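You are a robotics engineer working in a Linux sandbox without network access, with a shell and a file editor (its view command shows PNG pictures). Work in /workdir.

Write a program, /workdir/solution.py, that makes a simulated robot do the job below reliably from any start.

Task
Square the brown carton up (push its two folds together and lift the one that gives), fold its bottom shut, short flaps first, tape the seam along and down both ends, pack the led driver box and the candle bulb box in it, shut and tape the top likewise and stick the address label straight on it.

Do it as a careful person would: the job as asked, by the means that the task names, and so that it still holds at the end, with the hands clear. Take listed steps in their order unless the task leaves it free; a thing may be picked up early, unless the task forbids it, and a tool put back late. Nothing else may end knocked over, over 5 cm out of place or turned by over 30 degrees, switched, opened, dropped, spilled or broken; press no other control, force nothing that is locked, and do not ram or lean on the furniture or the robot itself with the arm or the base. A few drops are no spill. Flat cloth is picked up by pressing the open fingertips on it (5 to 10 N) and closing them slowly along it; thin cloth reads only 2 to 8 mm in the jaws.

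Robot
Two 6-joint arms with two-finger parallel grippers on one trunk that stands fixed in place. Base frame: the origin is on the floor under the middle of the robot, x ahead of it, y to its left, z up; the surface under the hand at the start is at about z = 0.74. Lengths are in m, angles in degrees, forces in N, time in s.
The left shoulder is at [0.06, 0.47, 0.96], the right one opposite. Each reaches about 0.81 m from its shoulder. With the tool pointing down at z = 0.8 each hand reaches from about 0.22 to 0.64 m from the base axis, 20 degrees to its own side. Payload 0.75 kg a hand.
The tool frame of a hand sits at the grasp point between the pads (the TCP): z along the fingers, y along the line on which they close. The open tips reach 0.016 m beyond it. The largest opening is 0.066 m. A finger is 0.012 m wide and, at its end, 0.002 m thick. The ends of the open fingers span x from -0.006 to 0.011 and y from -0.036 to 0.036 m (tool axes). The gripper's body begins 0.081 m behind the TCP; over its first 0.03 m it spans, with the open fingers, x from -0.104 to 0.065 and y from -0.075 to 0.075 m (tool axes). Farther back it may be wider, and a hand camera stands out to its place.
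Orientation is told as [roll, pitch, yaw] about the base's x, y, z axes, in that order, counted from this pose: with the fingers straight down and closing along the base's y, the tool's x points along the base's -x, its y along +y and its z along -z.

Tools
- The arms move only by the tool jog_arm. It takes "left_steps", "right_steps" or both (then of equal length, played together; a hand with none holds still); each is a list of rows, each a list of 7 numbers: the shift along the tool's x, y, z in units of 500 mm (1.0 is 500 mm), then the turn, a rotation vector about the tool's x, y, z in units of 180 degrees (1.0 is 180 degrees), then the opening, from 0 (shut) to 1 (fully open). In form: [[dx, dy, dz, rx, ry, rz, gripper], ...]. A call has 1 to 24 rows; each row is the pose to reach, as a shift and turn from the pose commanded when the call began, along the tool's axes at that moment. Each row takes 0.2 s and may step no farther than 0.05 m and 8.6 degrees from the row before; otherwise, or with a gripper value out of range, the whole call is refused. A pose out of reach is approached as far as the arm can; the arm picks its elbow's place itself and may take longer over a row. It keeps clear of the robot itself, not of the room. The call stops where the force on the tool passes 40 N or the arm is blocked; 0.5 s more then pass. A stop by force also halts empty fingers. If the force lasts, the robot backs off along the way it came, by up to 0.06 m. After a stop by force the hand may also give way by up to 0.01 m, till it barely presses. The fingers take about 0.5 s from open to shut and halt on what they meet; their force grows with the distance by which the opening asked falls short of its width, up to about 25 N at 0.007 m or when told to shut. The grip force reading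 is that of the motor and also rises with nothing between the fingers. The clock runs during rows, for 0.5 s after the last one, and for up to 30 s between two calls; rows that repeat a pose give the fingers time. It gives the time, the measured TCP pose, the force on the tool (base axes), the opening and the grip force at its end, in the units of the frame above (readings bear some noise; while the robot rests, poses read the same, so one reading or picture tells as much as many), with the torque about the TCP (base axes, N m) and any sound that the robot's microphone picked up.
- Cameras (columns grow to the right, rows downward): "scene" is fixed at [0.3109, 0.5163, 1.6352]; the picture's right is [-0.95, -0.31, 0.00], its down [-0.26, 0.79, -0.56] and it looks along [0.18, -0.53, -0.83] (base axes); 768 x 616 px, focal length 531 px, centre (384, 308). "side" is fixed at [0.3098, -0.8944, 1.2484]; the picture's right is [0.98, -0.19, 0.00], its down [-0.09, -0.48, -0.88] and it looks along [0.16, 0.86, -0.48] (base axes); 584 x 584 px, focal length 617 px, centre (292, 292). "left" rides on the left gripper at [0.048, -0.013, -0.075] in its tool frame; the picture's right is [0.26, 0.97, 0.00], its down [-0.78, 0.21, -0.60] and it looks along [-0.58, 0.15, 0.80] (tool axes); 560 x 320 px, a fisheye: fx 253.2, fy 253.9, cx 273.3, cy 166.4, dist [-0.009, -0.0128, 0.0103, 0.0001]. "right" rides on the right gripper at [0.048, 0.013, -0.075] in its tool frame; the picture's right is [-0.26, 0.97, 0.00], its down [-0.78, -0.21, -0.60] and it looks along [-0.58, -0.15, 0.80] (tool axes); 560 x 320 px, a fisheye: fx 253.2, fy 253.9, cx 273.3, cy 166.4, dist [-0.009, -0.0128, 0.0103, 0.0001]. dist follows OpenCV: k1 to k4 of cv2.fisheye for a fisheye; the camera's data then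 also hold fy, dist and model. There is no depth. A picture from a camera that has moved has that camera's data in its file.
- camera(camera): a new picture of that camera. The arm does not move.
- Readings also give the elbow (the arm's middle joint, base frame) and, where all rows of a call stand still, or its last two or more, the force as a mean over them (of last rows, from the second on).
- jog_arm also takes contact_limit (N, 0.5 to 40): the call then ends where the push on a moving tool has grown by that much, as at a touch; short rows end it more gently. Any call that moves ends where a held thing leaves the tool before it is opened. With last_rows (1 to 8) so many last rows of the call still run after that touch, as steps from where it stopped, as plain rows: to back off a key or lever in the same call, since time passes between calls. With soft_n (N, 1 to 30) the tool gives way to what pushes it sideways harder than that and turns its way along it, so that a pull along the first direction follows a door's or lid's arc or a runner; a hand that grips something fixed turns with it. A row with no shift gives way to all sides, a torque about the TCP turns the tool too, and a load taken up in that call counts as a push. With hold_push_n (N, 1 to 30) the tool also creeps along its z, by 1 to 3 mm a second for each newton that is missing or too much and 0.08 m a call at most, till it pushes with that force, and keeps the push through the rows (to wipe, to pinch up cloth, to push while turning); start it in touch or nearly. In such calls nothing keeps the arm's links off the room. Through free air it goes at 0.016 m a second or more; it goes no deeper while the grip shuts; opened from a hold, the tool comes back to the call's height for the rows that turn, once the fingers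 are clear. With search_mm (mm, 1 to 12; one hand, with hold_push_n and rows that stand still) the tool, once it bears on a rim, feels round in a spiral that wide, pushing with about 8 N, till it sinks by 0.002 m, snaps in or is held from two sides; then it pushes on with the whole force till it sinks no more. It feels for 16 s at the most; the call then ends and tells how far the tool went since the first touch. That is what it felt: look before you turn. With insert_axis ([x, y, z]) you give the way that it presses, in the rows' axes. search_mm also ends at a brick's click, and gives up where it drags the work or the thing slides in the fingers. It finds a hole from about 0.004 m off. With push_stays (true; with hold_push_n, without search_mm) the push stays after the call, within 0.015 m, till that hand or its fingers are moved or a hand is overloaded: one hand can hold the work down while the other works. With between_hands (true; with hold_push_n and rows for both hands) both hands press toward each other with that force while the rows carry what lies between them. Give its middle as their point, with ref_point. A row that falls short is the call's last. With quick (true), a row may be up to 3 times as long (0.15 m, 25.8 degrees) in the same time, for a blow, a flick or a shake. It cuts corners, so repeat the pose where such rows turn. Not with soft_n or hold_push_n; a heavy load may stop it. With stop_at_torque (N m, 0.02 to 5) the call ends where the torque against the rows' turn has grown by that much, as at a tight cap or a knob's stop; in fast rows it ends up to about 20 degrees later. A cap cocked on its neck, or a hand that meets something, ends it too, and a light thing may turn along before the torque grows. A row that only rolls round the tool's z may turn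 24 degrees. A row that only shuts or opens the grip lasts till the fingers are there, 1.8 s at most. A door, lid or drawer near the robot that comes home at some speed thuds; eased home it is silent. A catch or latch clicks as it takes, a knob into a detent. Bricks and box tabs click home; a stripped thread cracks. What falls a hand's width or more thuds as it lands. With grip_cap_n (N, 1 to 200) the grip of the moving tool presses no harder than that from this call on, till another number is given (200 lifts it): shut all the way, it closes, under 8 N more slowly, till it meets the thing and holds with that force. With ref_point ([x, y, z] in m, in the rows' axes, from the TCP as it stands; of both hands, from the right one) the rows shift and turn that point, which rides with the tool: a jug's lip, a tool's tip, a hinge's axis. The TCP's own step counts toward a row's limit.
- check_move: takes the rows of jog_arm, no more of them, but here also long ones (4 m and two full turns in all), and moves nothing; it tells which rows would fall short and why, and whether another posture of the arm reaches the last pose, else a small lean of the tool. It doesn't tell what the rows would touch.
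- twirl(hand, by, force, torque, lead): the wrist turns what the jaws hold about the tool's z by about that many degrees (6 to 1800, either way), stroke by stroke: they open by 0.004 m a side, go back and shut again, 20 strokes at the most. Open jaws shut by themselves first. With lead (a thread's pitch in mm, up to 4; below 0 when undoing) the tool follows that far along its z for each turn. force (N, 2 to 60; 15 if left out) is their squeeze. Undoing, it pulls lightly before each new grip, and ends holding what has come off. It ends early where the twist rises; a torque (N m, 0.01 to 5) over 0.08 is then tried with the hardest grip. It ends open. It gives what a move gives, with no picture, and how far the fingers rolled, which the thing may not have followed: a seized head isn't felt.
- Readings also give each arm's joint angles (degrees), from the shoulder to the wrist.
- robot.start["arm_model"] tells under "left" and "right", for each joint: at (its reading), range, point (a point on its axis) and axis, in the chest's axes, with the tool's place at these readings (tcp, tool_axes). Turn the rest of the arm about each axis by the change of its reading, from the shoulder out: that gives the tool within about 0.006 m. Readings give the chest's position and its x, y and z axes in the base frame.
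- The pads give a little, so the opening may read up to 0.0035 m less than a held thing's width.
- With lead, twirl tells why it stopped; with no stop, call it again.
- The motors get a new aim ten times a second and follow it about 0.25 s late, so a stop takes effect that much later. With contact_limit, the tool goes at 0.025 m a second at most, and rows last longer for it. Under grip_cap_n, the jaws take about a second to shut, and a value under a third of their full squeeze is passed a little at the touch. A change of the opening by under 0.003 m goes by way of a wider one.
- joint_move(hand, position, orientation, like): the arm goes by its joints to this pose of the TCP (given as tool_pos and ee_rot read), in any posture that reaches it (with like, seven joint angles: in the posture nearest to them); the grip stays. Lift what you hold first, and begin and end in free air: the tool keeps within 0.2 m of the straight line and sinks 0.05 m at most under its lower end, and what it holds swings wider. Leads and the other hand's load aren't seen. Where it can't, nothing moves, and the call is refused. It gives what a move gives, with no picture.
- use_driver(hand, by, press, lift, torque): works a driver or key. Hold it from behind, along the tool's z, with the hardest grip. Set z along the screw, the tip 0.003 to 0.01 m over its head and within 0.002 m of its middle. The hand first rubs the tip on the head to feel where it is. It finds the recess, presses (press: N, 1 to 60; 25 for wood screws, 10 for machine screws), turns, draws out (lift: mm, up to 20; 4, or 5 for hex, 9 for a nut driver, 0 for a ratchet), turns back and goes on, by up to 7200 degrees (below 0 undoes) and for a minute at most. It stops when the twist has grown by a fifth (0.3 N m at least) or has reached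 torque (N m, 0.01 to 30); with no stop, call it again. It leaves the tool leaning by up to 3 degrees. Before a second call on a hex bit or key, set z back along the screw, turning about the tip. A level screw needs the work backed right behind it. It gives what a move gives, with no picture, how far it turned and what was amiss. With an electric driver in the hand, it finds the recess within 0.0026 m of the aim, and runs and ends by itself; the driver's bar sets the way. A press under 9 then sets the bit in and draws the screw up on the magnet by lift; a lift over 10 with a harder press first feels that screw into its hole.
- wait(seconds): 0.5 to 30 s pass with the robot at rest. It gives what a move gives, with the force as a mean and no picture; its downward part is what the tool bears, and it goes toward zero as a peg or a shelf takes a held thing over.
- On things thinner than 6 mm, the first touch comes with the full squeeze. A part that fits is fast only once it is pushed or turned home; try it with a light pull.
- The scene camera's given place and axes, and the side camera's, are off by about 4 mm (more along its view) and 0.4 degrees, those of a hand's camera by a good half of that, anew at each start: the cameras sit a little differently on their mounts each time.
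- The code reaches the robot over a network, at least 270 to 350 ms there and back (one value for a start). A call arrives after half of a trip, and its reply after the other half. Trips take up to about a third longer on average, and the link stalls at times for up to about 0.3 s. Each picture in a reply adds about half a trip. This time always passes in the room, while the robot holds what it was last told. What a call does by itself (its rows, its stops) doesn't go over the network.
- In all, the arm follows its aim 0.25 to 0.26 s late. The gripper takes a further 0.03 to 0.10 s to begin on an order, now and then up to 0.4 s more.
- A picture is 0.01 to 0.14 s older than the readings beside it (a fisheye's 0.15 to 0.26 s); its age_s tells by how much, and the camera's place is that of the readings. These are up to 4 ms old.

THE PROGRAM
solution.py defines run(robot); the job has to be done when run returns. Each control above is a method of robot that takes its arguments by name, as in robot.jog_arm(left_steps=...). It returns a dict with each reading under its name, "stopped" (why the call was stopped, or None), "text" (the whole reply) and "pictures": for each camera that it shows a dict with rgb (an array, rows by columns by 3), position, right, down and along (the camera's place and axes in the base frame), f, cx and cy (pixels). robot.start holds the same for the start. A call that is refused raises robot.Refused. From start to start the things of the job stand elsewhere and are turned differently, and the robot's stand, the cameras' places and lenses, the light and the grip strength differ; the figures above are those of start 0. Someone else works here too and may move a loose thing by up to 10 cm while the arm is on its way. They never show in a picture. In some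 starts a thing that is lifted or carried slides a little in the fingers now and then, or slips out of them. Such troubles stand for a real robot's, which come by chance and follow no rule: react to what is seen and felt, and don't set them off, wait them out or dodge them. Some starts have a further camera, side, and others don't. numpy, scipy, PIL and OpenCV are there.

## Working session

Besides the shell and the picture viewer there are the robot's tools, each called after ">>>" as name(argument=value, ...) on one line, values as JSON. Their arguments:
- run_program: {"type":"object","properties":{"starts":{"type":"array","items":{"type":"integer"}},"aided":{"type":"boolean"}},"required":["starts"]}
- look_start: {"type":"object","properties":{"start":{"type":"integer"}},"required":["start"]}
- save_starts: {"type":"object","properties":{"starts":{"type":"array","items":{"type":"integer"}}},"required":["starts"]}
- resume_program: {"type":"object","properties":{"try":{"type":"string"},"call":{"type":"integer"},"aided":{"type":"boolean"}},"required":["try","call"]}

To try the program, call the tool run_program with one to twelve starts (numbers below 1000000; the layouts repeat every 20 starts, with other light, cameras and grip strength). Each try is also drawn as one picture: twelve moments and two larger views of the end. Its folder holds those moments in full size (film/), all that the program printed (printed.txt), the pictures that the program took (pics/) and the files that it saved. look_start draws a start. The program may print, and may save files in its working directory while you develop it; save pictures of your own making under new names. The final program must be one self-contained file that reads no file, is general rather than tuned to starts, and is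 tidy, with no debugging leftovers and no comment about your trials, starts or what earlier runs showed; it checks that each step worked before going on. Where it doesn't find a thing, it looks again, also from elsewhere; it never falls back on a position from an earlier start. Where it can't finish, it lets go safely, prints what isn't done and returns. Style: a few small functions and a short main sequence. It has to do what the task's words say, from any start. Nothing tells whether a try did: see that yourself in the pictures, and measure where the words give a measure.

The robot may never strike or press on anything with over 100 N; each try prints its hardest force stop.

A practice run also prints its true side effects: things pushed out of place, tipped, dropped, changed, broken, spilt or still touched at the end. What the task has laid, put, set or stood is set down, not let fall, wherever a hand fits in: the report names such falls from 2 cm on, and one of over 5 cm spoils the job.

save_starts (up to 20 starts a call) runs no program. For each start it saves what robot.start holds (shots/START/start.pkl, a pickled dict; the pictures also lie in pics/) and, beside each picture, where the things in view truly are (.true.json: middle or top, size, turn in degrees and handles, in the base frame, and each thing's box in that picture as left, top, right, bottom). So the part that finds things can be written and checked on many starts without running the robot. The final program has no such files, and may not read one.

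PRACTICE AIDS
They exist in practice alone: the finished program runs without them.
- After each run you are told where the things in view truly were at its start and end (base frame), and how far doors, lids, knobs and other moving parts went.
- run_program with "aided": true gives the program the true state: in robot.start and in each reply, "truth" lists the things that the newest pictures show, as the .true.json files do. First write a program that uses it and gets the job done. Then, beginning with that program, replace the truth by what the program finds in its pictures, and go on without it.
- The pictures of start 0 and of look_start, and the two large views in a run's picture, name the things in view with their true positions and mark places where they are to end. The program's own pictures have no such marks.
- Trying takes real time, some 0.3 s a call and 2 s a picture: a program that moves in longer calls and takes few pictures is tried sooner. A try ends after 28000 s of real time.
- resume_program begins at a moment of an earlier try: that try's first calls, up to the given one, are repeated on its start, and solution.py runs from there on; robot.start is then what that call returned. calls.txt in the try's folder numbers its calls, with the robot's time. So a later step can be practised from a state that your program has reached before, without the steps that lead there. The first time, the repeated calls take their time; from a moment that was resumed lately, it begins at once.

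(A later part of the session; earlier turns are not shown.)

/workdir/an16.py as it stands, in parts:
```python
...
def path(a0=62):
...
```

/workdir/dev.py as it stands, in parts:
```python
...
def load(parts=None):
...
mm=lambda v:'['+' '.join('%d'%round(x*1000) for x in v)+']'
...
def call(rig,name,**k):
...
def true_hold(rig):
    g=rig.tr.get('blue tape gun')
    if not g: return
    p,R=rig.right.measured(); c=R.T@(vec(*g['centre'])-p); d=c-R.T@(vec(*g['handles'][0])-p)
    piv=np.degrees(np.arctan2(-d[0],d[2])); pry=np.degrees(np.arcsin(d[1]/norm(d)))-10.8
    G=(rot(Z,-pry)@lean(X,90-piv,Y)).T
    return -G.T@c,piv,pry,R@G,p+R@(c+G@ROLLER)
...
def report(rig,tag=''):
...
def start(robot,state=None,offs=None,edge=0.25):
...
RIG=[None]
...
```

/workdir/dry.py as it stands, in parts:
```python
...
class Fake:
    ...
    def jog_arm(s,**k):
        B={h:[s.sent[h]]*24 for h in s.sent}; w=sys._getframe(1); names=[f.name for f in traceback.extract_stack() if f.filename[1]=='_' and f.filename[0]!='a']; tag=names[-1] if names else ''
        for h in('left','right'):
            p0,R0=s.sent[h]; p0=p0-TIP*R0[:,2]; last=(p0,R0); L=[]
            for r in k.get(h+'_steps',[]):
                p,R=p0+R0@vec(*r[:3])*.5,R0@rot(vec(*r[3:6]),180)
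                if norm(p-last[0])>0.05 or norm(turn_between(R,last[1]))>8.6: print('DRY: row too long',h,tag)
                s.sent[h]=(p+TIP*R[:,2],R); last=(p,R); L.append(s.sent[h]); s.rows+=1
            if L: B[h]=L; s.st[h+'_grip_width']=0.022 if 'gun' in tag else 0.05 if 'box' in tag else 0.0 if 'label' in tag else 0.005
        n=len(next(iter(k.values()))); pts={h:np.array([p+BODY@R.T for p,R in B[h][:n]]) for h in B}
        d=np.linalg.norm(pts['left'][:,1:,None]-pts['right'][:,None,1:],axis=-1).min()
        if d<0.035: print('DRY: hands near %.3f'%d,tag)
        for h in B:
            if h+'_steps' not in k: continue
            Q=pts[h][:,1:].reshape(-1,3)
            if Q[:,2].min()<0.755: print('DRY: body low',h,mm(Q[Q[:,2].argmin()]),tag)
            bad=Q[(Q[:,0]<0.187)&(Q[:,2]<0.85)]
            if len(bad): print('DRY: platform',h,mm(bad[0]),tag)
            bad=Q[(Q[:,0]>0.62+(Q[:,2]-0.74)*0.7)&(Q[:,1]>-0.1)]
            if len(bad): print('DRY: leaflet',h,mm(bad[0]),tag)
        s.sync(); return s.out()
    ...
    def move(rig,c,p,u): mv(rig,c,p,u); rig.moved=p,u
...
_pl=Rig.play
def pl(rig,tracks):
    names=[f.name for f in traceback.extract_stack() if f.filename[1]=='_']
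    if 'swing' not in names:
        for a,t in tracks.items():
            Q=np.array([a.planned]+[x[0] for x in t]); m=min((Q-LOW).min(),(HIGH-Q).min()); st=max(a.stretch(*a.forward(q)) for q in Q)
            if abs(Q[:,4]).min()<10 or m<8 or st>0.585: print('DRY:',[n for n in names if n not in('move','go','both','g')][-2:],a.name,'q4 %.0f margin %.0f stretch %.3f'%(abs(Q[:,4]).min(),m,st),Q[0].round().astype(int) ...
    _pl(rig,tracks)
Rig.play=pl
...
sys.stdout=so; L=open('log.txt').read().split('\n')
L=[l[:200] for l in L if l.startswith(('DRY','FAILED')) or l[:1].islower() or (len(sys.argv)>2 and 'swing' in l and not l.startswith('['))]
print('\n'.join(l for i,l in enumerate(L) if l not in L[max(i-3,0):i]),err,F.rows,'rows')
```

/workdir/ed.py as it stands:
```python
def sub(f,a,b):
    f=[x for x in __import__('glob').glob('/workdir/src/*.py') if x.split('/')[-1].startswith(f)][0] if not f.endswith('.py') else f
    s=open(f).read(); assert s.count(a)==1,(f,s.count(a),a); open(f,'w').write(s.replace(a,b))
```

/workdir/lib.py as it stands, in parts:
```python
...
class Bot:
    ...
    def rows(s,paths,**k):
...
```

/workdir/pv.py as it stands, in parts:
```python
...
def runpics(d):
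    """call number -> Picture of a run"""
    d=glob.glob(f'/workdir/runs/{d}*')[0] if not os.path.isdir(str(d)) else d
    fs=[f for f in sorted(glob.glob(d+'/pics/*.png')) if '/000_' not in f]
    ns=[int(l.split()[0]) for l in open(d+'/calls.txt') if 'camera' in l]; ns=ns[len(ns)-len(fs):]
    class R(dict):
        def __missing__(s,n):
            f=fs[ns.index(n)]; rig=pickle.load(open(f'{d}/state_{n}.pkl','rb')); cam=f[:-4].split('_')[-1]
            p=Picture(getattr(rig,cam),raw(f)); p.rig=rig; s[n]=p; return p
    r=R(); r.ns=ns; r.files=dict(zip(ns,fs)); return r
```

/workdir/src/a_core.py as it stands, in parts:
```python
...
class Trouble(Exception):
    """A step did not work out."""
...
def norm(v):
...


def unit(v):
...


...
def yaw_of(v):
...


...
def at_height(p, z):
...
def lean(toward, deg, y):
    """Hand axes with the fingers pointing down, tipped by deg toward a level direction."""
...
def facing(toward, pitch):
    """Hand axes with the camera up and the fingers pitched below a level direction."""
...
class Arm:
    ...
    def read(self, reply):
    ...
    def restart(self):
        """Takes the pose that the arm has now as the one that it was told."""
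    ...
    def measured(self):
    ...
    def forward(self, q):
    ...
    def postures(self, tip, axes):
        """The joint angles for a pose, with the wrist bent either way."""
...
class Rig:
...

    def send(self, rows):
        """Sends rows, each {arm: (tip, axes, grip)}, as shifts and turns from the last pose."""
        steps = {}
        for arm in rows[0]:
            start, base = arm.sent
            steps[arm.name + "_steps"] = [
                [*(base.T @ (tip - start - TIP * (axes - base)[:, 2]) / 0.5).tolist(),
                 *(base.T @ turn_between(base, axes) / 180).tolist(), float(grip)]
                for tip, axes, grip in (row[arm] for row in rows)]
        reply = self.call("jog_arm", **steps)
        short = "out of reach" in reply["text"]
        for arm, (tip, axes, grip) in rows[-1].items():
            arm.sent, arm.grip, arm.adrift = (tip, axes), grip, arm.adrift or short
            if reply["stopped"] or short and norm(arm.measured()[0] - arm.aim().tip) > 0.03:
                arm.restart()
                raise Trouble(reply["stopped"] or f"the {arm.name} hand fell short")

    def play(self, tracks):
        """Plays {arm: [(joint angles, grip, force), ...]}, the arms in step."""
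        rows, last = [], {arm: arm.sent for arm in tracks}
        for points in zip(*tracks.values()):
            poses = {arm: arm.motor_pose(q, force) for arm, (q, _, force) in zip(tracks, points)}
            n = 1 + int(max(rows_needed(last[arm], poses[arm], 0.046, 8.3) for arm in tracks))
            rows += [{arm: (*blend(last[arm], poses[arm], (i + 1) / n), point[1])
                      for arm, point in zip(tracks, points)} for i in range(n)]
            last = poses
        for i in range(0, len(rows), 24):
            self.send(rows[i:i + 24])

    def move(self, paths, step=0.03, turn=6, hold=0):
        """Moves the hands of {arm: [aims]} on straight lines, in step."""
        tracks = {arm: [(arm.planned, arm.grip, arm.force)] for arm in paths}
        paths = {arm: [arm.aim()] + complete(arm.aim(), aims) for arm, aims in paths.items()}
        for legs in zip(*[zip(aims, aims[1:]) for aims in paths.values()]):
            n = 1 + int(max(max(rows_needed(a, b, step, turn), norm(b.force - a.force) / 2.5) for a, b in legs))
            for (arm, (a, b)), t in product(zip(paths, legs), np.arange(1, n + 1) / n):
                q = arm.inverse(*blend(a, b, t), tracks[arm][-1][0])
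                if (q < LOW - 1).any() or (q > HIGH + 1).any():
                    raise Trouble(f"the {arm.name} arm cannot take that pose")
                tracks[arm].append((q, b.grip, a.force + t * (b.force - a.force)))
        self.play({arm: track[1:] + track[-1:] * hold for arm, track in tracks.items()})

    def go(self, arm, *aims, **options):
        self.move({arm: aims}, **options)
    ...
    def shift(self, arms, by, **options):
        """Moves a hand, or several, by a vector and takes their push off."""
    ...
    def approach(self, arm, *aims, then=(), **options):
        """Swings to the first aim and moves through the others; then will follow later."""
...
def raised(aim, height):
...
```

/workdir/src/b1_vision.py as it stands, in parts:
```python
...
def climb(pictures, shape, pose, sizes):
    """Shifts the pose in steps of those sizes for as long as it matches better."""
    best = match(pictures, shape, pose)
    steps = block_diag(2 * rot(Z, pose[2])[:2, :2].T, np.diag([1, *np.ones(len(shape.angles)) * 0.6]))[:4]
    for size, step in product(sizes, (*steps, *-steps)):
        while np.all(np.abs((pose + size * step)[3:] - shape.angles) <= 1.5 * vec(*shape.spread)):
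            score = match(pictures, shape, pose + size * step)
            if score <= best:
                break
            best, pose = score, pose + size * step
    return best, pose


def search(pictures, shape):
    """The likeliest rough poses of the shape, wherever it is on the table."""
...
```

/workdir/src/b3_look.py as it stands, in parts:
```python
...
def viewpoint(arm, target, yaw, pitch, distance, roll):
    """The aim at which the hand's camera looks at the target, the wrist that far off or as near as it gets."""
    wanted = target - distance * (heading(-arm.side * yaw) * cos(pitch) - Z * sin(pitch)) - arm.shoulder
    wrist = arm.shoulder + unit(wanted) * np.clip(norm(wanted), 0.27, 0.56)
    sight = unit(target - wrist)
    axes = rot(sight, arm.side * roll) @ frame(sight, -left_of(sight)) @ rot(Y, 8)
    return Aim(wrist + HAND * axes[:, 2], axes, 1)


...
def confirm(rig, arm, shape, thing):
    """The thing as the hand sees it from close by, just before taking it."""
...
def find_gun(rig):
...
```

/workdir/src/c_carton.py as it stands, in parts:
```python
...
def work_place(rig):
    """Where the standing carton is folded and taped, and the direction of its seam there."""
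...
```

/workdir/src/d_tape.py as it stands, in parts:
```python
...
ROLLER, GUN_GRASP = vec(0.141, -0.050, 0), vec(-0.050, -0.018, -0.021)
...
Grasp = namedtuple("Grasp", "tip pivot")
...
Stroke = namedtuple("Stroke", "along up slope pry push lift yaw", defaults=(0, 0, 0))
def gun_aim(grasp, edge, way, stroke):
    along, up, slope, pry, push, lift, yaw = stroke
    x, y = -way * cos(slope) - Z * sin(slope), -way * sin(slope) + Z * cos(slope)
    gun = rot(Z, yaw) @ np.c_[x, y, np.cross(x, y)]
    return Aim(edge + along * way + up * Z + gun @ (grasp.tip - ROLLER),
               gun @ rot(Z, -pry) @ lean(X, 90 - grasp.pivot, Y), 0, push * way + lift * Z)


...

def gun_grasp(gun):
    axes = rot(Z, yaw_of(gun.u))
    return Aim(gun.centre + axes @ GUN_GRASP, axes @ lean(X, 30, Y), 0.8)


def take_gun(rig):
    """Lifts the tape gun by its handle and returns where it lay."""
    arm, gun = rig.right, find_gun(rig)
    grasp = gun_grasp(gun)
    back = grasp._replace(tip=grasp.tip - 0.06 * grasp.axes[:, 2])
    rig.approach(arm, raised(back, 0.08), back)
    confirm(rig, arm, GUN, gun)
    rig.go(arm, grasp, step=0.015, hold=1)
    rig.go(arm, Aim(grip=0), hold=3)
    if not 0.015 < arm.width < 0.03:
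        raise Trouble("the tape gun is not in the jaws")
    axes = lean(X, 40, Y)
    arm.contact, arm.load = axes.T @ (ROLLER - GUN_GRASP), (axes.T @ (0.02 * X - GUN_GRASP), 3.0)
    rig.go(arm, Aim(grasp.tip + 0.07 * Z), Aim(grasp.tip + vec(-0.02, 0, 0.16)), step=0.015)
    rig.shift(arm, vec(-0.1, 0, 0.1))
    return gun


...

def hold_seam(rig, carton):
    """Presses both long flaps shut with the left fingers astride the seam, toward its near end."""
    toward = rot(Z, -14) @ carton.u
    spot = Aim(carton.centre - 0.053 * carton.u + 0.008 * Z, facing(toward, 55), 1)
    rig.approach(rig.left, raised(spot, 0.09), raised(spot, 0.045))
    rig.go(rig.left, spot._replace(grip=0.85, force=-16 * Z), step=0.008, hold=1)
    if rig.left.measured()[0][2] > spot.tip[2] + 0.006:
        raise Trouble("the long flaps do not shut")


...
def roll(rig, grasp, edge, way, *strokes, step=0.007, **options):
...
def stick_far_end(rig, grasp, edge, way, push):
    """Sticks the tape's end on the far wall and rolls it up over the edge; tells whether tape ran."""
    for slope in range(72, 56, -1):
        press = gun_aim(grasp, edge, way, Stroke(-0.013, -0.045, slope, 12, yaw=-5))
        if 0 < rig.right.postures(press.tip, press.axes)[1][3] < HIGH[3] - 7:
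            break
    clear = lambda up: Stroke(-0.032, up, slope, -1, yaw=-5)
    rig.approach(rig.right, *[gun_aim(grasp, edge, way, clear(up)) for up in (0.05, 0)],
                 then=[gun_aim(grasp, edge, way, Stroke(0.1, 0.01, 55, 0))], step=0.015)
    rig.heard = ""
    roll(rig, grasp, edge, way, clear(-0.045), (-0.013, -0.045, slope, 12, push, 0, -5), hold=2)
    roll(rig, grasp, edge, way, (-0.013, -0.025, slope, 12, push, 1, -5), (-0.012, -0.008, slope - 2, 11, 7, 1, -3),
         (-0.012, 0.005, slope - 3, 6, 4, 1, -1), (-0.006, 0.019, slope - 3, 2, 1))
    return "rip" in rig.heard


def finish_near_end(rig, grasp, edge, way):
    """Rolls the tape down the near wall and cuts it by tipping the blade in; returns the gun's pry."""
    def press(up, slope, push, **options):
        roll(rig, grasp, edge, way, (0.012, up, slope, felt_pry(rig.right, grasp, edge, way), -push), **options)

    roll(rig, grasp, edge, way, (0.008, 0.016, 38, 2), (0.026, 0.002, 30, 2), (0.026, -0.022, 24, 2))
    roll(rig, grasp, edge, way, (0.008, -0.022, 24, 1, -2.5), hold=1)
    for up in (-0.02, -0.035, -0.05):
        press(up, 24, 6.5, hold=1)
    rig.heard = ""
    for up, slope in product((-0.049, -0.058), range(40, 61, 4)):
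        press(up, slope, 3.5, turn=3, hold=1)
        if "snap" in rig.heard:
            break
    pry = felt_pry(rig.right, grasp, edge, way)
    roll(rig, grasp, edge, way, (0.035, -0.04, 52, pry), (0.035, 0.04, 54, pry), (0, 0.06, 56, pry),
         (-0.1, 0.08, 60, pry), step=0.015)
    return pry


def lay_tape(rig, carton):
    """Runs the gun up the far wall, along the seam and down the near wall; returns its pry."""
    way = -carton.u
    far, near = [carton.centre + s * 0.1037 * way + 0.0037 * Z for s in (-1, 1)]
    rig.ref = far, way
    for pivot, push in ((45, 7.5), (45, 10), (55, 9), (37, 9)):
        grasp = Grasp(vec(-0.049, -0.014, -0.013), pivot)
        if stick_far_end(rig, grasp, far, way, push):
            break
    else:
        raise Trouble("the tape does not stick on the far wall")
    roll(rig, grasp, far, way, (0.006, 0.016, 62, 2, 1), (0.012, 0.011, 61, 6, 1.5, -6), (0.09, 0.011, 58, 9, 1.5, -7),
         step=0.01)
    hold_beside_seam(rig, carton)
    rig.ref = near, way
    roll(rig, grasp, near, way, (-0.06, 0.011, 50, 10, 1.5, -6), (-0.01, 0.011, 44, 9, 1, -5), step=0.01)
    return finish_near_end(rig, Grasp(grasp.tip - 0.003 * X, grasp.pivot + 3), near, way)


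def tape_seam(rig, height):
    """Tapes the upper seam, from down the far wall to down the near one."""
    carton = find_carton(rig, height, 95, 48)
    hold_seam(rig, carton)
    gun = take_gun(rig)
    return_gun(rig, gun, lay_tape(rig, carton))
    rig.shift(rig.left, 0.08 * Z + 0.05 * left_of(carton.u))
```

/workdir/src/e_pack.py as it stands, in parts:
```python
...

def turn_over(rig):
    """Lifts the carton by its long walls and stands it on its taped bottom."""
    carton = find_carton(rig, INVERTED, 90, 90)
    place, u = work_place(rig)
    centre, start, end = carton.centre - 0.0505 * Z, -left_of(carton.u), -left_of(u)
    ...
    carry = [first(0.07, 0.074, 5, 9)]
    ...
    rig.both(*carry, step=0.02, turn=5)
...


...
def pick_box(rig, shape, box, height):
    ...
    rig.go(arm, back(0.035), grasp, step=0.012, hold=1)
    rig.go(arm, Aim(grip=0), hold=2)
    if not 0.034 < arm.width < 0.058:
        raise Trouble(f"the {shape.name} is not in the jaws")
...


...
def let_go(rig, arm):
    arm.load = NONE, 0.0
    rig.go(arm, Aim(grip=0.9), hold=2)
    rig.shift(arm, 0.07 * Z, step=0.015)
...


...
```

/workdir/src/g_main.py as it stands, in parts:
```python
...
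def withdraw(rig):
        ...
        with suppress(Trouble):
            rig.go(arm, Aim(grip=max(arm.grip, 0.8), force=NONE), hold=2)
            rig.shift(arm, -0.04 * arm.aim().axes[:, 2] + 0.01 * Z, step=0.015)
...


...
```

View /workdir/v/a.png

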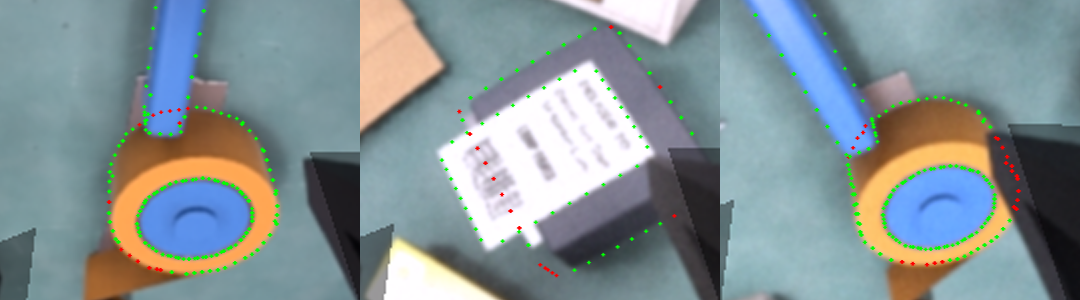

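```bash
cd /workdir; cat > js.py <<'E'
from dev import *
d=glob.glob('runs/'+sys.argv[1]+'*')[0]; C={int(l.split()[0]):l.split()[3] for l in open(d+'/calls.txt') if l[0].isdigit()}
for n in range(int(sys.argv[2]),int(sys.argv[3])+1):
    try: r=pickle.load(open(f'{d}/state_{n}.pkl','rb'))
    except Exception: continue
    if C.get(n)=='camera': continue
    print(n,C.get(n,'')[:5],*[f'{a.name[0]} {a.planned.round().astype(int).tolist()} d{(a.joints+a.errors[:6]-a.planned).round().astype(int).tolist()} {mm(a.measured()[0])}'.replace(', ',',') for a in r.arms if a.name[0] in (sys.argv[4:] or ['lr'])[0]])
E
python3 js.py 080_start7 173 192; grep -E "^\s+>> (186|191)" runs/080_start7/log.txt | cut -c1-250; python3 js.py 080_start14 250 258 l; python3 -c "
from dev import *
r=pickle.load(open('runs/080_start7/state_183.pkl','rb')); print([a.errors.round(1) for a in r.arms])"
```

```text
173 jog_a l [28,-29,125,38,51,124] d[0,0,0,0,0,0] [298 225 1072] r [45,-20,118,28,39,142] d[-1,0,0,0,1,-1] [300 -146 1070]
176 jog_a l [32,-45,138,34,42,136] d[0,0,0,0,0,0] [254 251 1068] r [55,-33,133,9,26,168] d[0,1,0,0,1,-1] [254 -168 1064]
181 jog_a l [106,-45,138,-56,68,-101] d[0,0,0,0,0,0] [159 227 1075] r [99,-29,137,-65,53,-90] d[0,0,0,0,1,0] [165 -155 1048]
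186 jog_a l [24,-31,135,37,45,123] d[0,0,0,0,0,0] [301 261 1018] r [60,0,106,2,30,177] d[-1,0,0,2,0,-5] [302 -36 1024]
187 joint l [24,-31,135,37,45,123] d[0,0,0,0,0,0] [302 262 1019] r [60,0,106,2,30,177] d[-1,0,0,2,0,-5] [302 -36 1023]
188 joint l [24,-31,135,37,45,123] d[0,0,1,0,0,0] [302 262 1018] r [60,0,106,2,30,177] d[-1,0,0,-176,-60,-184] [304 -35 1022]
191 jog_a l [19,4,124,52,49,16] d[0,0,0,0,0,0] [369 230 908] r [36,16,117,46,34,-85] d[8,-6,-5,-194,-68,-92] [347 -103 906]
192 jog_a l [19,4,124,52,49,16] d[0,0,-1,0,0,0] [373 229 911] r [36,16,117,46,34,-85] d[8,-6,-5,-194,-69,-92] [347 -103 906]
  >> 186 right hand out of reach, approached as far as the arm can: row 20 (row 20: joint 6 at its end (1 is at the shoulder); short by 0.002 m and 3.0 degrees)
  >> 191 right hand out of reach, approached as far as the arm can: row 23 (row 23: joint 6 at its end (1 is at the shoulder); short by 0.008 m and 6.0 degrees)
251 jog_a l [33,-23,103,33,64,133] d[0,0,0,0,0,0] [300 188 1164]
254 jog_a l [33,-23,103,33,64,133] d[0,0,0,0,0,0] [300 188 1163]
255 jog_a l [28,-25,98,35,74,133] d[0,0,0,0,0,0] [290 216 1202]
256 jog_a l [28,-25,98,35,74,133] d[-1,0,0,0,1,0] [290 217 1203]
257 jog_a l [28,-25,98,35,74,133] d[-1,0,0,0,1,0] [290 217 1203]
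258 jog_a l [28,-25,98,35,74,133] d[-1,0,0,0,1,0] [290 217 1204]
[array([ 0.2,  0.2, -0.5, -1.3,  1.9, -3.1,  0.2, -1.6,  4.3,  0.1,  0.1,  0. ]), array([-0.3, -0.1,  0.1,  1.3, -0.4, -3.2,  1.1, -2.6, -3.6,  0.2,  0.1,  0. ])]
```

```bash
cd /workdir; cat > /tmp/e.py <<'E'
from ed import sub
f='/workdir/src/b3_look.py'
sub(f,'''    return Aim(wrist + HAND * axes[:, 2], axes, 1)
''','''    posture = arm.postures(wrist + HAND * axes[:, 2], axes)[0]
    return Aim(*arm.forward(np.clip(posture, LOW + 20, HIGH - 20)), 1)
''')
f='/workdir/src/b1_vision.py'
sub(f,'''    for size, step in product(sizes, (*steps, *-steps)):
        while np.all(np.abs((pose + size * step)[3:] - shape.angles) <= 1.5 * vec(*shape.spread)):
''','''    start = pose
    for size, step in product(sizes, (*steps, *-steps)):
        while np.abs(pose + size * step - start)[2:].max() < 25:
''')
# grip cap
sub('a','def send(self, rows):','def send(self, rows, **options):')
sub('a','reply = self.call("jog_arm", **steps)','reply = self.call("jog_arm", **steps, **options)')
sub('a','def play(self, tracks):','def play(self, tracks, **options):')
sub('a','self.send(rows[i:i + 24])','self.send(rows[i:i + 24], **options)')
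sub('a','def move(self, paths, step=0.03, turn=6, hold=0):','def move(self, paths, step=0.03, turn=6, hold=0, **options):')
sub('a','for arm, track in tracks.items()})\n\n    def go','for arm, track in tracks.items()}, **options)\n\n    def go')
sub('a','''        short = "out of reach" in reply["text"]
        for arm, (tip, axes, grip) in rows[-1].items():
            arm.sent, arm.grip, arm.adrift = (tip, axes), grip, arm.adrift or short
            if reply["stopped"] or short and norm(arm.measured()[0] - arm.aim().tip) > 0.03:
                arm.restart()
                raise Trouble(reply["stopped"] or f"the {arm.name} hand fell short")
''','''        trouble = reply["stopped"]
        for arm, (tip, axes, grip) in rows[-1].items():
            short = f"{arm.name} hand out of reach" in reply["text"]
            arm.sent, arm.grip, arm.adrift = (tip, axes), grip, arm.adrift or short
            if short and norm(arm.reading[0] - tip) > 0.04:
                trouble = f"the {arm.name} hand fell short"
        if trouble:
            for arm in rows[0]:
                arm.restart()
            raise Trouble(trouble)
''')
sub('e','''    rig.go(arm, Aim(grip=0), hold=2)
    if not 0.034''','''    rig.go(arm, Aim(grip=0), hold=5, grip_cap_n=BOX_GRIP)
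    if not 0.034''')
sub('e','rig.go(arm, Aim(grip=0.9), hold=2)','rig.go(arm, Aim(grip=0.9), hold=2, grip_cap_n=200)')
sub('e','''def turn_over(''','''BOX_GRIP = 12


def turn_over(''')
sub('e','packing\n\nBOX','packing\n\nBOX')
sub('g','force=NONE), hold=2)','force=NONE), hold=2, grip_cap_n=200)')
# flipped gun grasp
f='/workdir/src/d_tape.py'; s=open(f).read()
s=s.replace('lean(X, 90 - grasp.pivot, Y)','facing(X, grasp.pivot)').replace('axes = lean(X, 40, Y)','axes = facing(X, 52)')
a=s.index('def gun_grasp'); b=s.index('def hold_seam')
s=s[:a]+'''def gun_grasp(arm, gun):
    """The open hand round the gun's handle, turned a little if the wrist would be at its stop."""
    for yaw in (0, 3, -3, 6, -6, 9, -9, 12, -12):
        aim = Aim(gun.centre + rot(Z, yaw_of(gun.u)) @ GUN_GRASP, facing(rot(Z, yaw) @ gun.u, 62), 0.8)
        if abs(arm.postures(aim.tip, aim.axes)[0][5]) < HIGH[5] - 7:
            break
    return aim


def over_gun(arm, grasp):
    """The way from where the gun is gripped up and back toward the shoulder."""
    back = unit(at_height(arm.shoulder - grasp.tip, 0))
    return [grasp._replace(tip=grasp.tip + out * back + up * Z) for out, up in ((0, 0.07), (0.02, 0.16), (0.1, 0.28))]


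def take_gun(rig):
    """Lifts the tape gun by its handle and returns the aim at which it was gripped."""
    arm, gun = rig.right, find_gun(rig)
    grasp = gun_grasp(arm, gun)
    rig.approach(arm, *over_gun(arm, grasp)[1::-1], then=[grasp], hold=1)
    grasp = gun_grasp(arm, confirm(rig, arm, GUN, gun))
    rig.go(arm, grasp._replace(tip=grasp.tip - 0.045 * grasp.axes[:, 2]), grasp, step=0.012, hold=1)
    rig.go(arm, Aim(grip=0), hold=3)
    if not 0.015 < arm.width < 0.03:
        raise Trouble("the tape gun is not in the jaws")
    axes, grasp = facing(X, 52), grasp._replace(grip=0)
    arm.contact, arm.load = axes.T @ (ROLLER - GUN_GRASP), (axes.T @ (0.02 * X - GUN_GRASP), 3.0)
    rig.go(arm, *over_gun(arm, grasp), step=0.018)
    report(rig, "lifted")
    return grasp


def return_gun(rig, grasp):
    """Lays the tape gun where it was."""
    arm = rig.right
    rig.approach(arm, *over_gun(arm, grasp)[::-1], step=0.02)
    arm.contact, arm.load = NONE, (NONE, 0.0)
    rig.go(arm, raised(grasp, 0.004), step=0.008, hold=1)
    rig.go(arm, Aim(grip=0.8), hold=2)
    rig.shift(arm, 0.01 * Z - 0.06 * grasp.axes[:, 2], step=0.015)
    rig.shift(arm, 0.12 * Z)


'''+s[b:]
a=s.index('    for slope in range(72, 56, -1)'); b=s.index('    return "rip" in rig.heard')
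s=s[:a]+'''    clear = lambda up: Stroke(-0.035, up, 78, -1)
    rig.approach(rig.right, *[gun_aim(grasp, edge, way, clear(up)) for up in (0.06, 0)],
                 then=[gun_aim(grasp, edge, way, Stroke(0.1, 0.01, 55, 0))], step=0.015)
    report(rig, "clear")
    rig.heard = ""
    roll(rig, grasp, edge, way, clear(-0.047), (-0.013, -0.047, 78, 11, push), hold=2)
    roll(rig, grasp, edge, way, (-0.013, -0.025, 78, 11, push, 1), (-0.012, -0.008, 76, 11, push, 1))
    roll(rig, grasp, edge, way, (-0.012, 0.005, 72, 6, 4, 1), (-0.006, 0.019, 68, 2, 1))
'''+s[b:]
s=s.replace('''((45, 7.5), (45, 10), (55, 9), (37, 9)):
        grasp = Grasp(vec(-0.049, -0.014, -0.013), pivot)''','''((53, 6), (53, 9), (59, 8), (47, 8)):
        grasp = Grasp(vec(-0.05, -0.016, -0.015), pivot)''')
s=s.replace('''    return finish_near_end(rig, Grasp(grasp.tip - 0.003 * X, grasp.pivot + 3), near, way)''','''    finish_near_end(rig, Grasp(grasp.tip - 0.003 * X, grasp.pivot), near, way)''')
s=s.replace("    return pry\n","").replace("; returns the gun's pry.",".").replace("; returns its pry.",".")
s=s.replace('''    gun = take_gun(rig)
    return_gun(rig, gun, lay_tape(rig, carton))
''','''    grasp = take_gun(rig)
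    try:
        lay_tape(rig, carton)
    finally:
        return_gun(rig, grasp)
''')
open(f,'w').write(s)
s=open('/workdir/dev.py').read()
s=s.replace("piv=np.degrees(np.arctan2(-d[0],d[2])); pry=np.degrees(np.arcsin(d[1]/norm(d)))-10.8","piv=np.degrees(np.arctan2(d[0],d[2])); pry=np.degrees(np.arcsin(-d[1]/norm(d)))-10.8").replace("G=(rot(Z,-pry)@lean(X,90-piv,Y)).T","G=(rot(Z,-pry)@facing(X,piv)).T")
s+='''def resume(robot,*runs):
    """the state of one of the runs that fits the moment resumed from"""
    t=robot.start['time']; q=vec(*robot.start.get('right_joint angles',[0]*7)); best=[]
    for r in runs:
        for d in glob.glob(f'/workdir/runs/{r}*'):
            for l in open(d+'/calls.txt'):
                w=l.split(); f=f'{d}/state_{w[0]}.pkl'
                if w[0].isdigit() and abs(float(w[1])-t)<1.5 and os.path.exists(f): best.append((norm(vec(*pickle.load(open(f,'rb')).last['right_joint angles'])-q)+abs(float(w[1])-t),f))
    rig=start(robot,min(best)[1]); print('from',min(best)); RIG[0]=rig; return rig
'''
open('/workdir/dev.py','w').write(s)
s=open('/workdir/dry.py').read()
s=s.replace("def pl(rig,tracks):","def pl(rig,tracks,**k):").replace("_pl(rig,tracks)","_pl(rig,tracks,**k)").replace("n=len(next(iter(k.values())))","n=len(k.get('left_steps') or k['right_steps'])")
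s=s.replace("        for h in B:\n","""        rg=sys._getframe(2).f_locals['self']
        if rg.right.load[1]>2 and 'swing' in [f.name for f in traceback.extract_stack()]:
            G=np.array([p+(np.array([[.19,-.03,.015],[.09,.03,.015],[-.1,0,.015]])@facing(X,52))@R.T for p,R in B['right'][:n]]).reshape(-1,3)
            for name,bad in (('low',G[:,2]<0.85),('carton',(np.linalg.norm(G[:,:2]-work_place(rg)[0][:2],axis=1)<0.12)&(G[:,2]<0.94)),('leaflet',(G[:,0]>0.62+(G[:,2]-0.74)*0.5)&(G[:,1]>-0.12)&(G[:,2]<1.04)),('left',np.linalg.norm(G[:,None]-pts['left'][-1],axis=2).min(1)<0.07)):
                if bad.any(): print('DRY: gun',name,mm(G[bad][0]),tag)
        for h in B:
""")
s=s.replace("if l.startswith(('DRY','FAILED'))","if l.startswith(('DRY','FAILED')) and re.search(os.environ.get('G',''),l)")
open('/workdir/dry.py','w').write(s)
E
python3 /tmp/e.py; for s in 10 0 7 2 18 14 3; do echo "-- $s"; G='gun|tape|roll|far|FAIL' python3 dry.py $s; done
```

```text
-- 10
 ge=edge; rest(rig,*rig.arms); rig.places.update({b.name:th(b.name).centre for b in BOXES}); rig.todo=[2,33,85,85]
                                    ~~~~^^^^^^^^^^^^^^^
  File "b3_look.py", line 22, in rest
  File "/workdir/dry.py", line 79, in sw
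    _sw(rig,paths)
    ~~~^^^^^^^^^^^
  File "a_core.py", line 322, in swing
  File "/workdir/dry.py", line 89, in pl
    _pl(rig,tracks,**k)
    ~~~^^^^^^^^^^^^^^^^
  File "/workdir/dev.py", line 30, in g
    try: return f(rig,*a,**k)
                ~^^^^^^^^^^^^
  File "a_core.py", line 290, in play
  File "a_core.py", line 268, in send
  File "/workdir/dev.py", line 21, in call
    r=_call(rig,name,**k); rig.n+=1; note(rig,r)
  File "a_core.py", line 250, in call
  File "/workdir/dry.py", line 35, in jog_arm
    rg=sys._getframe(2).f_locals['self']
       ~~~~~~~~~~~~~~~~~~~~~~~~~^^^^^^^^
KeyError: "local variable ''self'' is not defined"
 40 rows
-- 0
 ge=edge; rest(rig,*rig.arms); rig.places.update({b.name:th(b.name).centre for b in BOXES}); rig.todo=[2,33,85,85]
                                    ~~~~^^^^^^^^^^^^^^^
  File "b3_look.py", line 22, in rest
  File "/workdir/dry.py", line 79, in sw
    _sw(rig,paths)
    ~~~^^^^^^^^^^^
  File "a_core.py", line 322, in swing
  File "/workdir/dry.py", line 89, in pl
    _pl(rig,tracks,**k)
    ~~~^^^^^^^^^^^^^^^^
  File "/workdir/dev.py", line 30, in g
    try: return f(rig,*a,**k)
                ~^^^^^^^^^^^^
  File "a_core.py", line 290, in play
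  File "a_core.py", line 268, in send
  File "/workdir/dev.py", line 21, in call
    r=_call(rig,name,**k); rig.n+=1; note(rig,r)
  File "a_core.py", line 250, in call
  File "/workdir/dry.py", line 35, in jog_arm
    rg=sys._getframe(2).f_locals['self']
       ~~~~~~~~~~~~~~~~~~~~~~~~~^^^^^^^^
KeyError: "local variable ''self'' is not defined"
 40 rows
-- 7
 ge=edge; rest(rig,*rig.arms); rig.places.update({b.name:th(b.name).centre for b in BOXES}); rig.todo=[2,33,85,85]
                                    ~~~~^^^^^^^^^^^^^^^
  File "b3_look.py", line 22, in rest
  File "/workdir/dry.py", line 79, in sw
    _sw(rig,paths)
    ~~~^^^^^^^^^^^
  File "a_core.py", line 322, in swing
  File "/workdir/dry.py", line 89, in pl
    _pl(rig,tracks,**k)
    ~~~^^^^^^^^^^^^^^^^
  File "/workdir/dev.py", line 30, in g
    try: return f(rig,*a,**k)
                ~^^^^^^^^^^^^
  File "a_core.py", line 290, in play
  File "a_core.py", line 268, in send
  File "/workdir/dev.py", line 21, in call
    r=_call(rig,name,**k); rig.n+=1; note(rig,r)
  File "a_core.py", line 250, in call
  File "/workdir/dry.py", line 35, in jog_arm
    rg=sys._getframe(2).f_locals['self']
       ~~~~~~~~~~~~~~~~~~~~~~~~~^^^^^^^^
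KeyError: "local variable ''self'' is not defined"
 40 rows
-- 2
 ge=edge; rest(rig,*rig.arms); rig.places.update({b.name:th(b.name).centre for b in BOXES}); rig.todo=[2,33,85,85]
                                    ~~~~^^^^^^^^^^^^^^^
  File "b3_look.py", line 22, in rest
  File "/workdir/dry.py", line 79, in sw
    _sw(rig,paths)
    ~~~^^^^^^^^^^^
  File "a_core.py", line 322, in swing
  File "/workdir/dry.py", line 89, in pl
    _pl(rig,tracks,**k)
    ~~~^^^^^^^^^^^^^^^^
  File "/workdir/dev.py", line 30, in g
    try: return f(rig,*a,**k)
                ~^^^^^^^^^^^^
  File "a_core.py", line 290, in play
  File "a_core.py", line 268, in send
  File "/workdir/dev.py", line 21, in call
    r=_call(rig,name,**k); rig.n+=1; note(rig,r)
  File "a_core.py", line 250, in call
  File "/workdir/dry.py", line 35, in jog_arm
    rg=sys._getframe(2).f_locals['self']
       ~~~~~~~~~~~~~~~~~~~~~~~~~^^^^^^^^
KeyError: "local variable ''self'' is not defined"
 40 rows
-- 18
 ge=edge; rest(rig,*rig.arms); rig.places.update({b.name:th(b.name).centre for b in BOXES}); rig.todo=[2,33,85,85]
                                    ~~~~^^^^^^^^^^^^^^^
  File "b3_look.py", line 22, in rest
  File "/workdir/dry.py", line 79, in sw
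    _sw(rig,paths)
    ~~~^^^^^^^^^^^
  File "a_core.py", line 322, in swing
  File "/workdir/dry.py", line 89, in pl
    _pl(rig,tracks,**k)
    ~~~^^^^^^^^^^^^^^^^
  File "/workdir/dev.py", line 30, in g
    try: return f(rig,*a,**k)
                ~^^^^^^^^^^^^
  File "a_core.py", line 290, in play
  File "a_core.py", line 268, in send
  File "/workdir/dev.py", line 21, in call
    r=_call(rig,name,**k); rig.n+=1; note(rig,r)
  File "a_core.py", line 250, in call
  File "/workdir/dry.py", line 35, in jog_arm
    rg=sys._getframe(2).f_locals['self']
       ~~~~~~~~~~~~~~~~~~~~~~~~~^^^^^^^^
KeyError: "local variable ''self'' is not defined"
 40 rows
-- 14
 ge=edge; rest(rig,*rig.arms); rig.places.update({b.name:th(b.name).centre for b in BOXES}); rig.todo=[2,33,85,85]
                                    ~~~~^^^^^^^^^^^^^^^
  File "b3_look.py", line 22, in rest
  File "/workdir/dry.py", line 79, in sw
    _sw(rig,paths)
    ~~~^^^^^^^^^^^
  File "a_core.py", line 322, in swing
  File "/workdir/dry.py", line 89, in pl
    _pl(rig,tracks,**k)
    ~~~^^^^^^^^^^^^^^^^
  File "/workdir/dev.py", line 30, in g
    try: return f(rig,*a,**k)
                ~^^^^^^^^^^^^
  File "a_core.py", line 290, in play
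  File "a_core.py", line 268, in send
  File "/workdir/dev.py", line 21, in call
    r=_call(rig,name,**k); rig.n+=1; note(rig,r)
  File "a_core.py", line 250, in call
  File "/workdir/dry.py", line 35, in jog_arm
    rg=sys._getframe(2).f_locals['self']
       ~~~~~~~~~~~~~~~~~~~~~~~~~^^^^^^^^
KeyError: "local variable ''self'' is not defined"
 40 rows
-- 3
 ge=edge; rest(rig,*rig.arms); rig.places.update({b.name:th(b.name).centre for b in BOXES}); rig.todo=[2,33,85,85]
                                    ~~~~^^^^^^^^^^^^^^^
  File "b3_look.py", line 22, in rest
  File "/workdir/dry.py", line 79, in sw
    _sw(rig,paths)
    ~~~^^^^^^^^^^^
  File "a_core.py", line 322, in swing
  File "/workdir/dry.py", line 89, in pl
    _pl(rig,tracks,**k)
    ~~~^^^^^^^^^^^^^^^^
  File "/workdir/dev.py", line 30, in g
    try: return f(rig,*a,**k)
                ~^^^^^^^^^^^^
  File "a_core.py", line 290, in play
  File "a_core.py", line 268, in send
  File "/workdir/dev.py", line 21, in call
    r=_call(rig,name,**k); rig.n+=1; note(rig,r)
  File "a_core.py", line 250, in call
  File "/workdir/dry.py", line 35, in jog_arm
    rg=sys._getframe(2).f_locals['self']
       ~~~~~~~~~~~~~~~~~~~~~~~~~^^^^^^^^
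KeyError: "local variable ''self'' is not defined"
 40 rows
```

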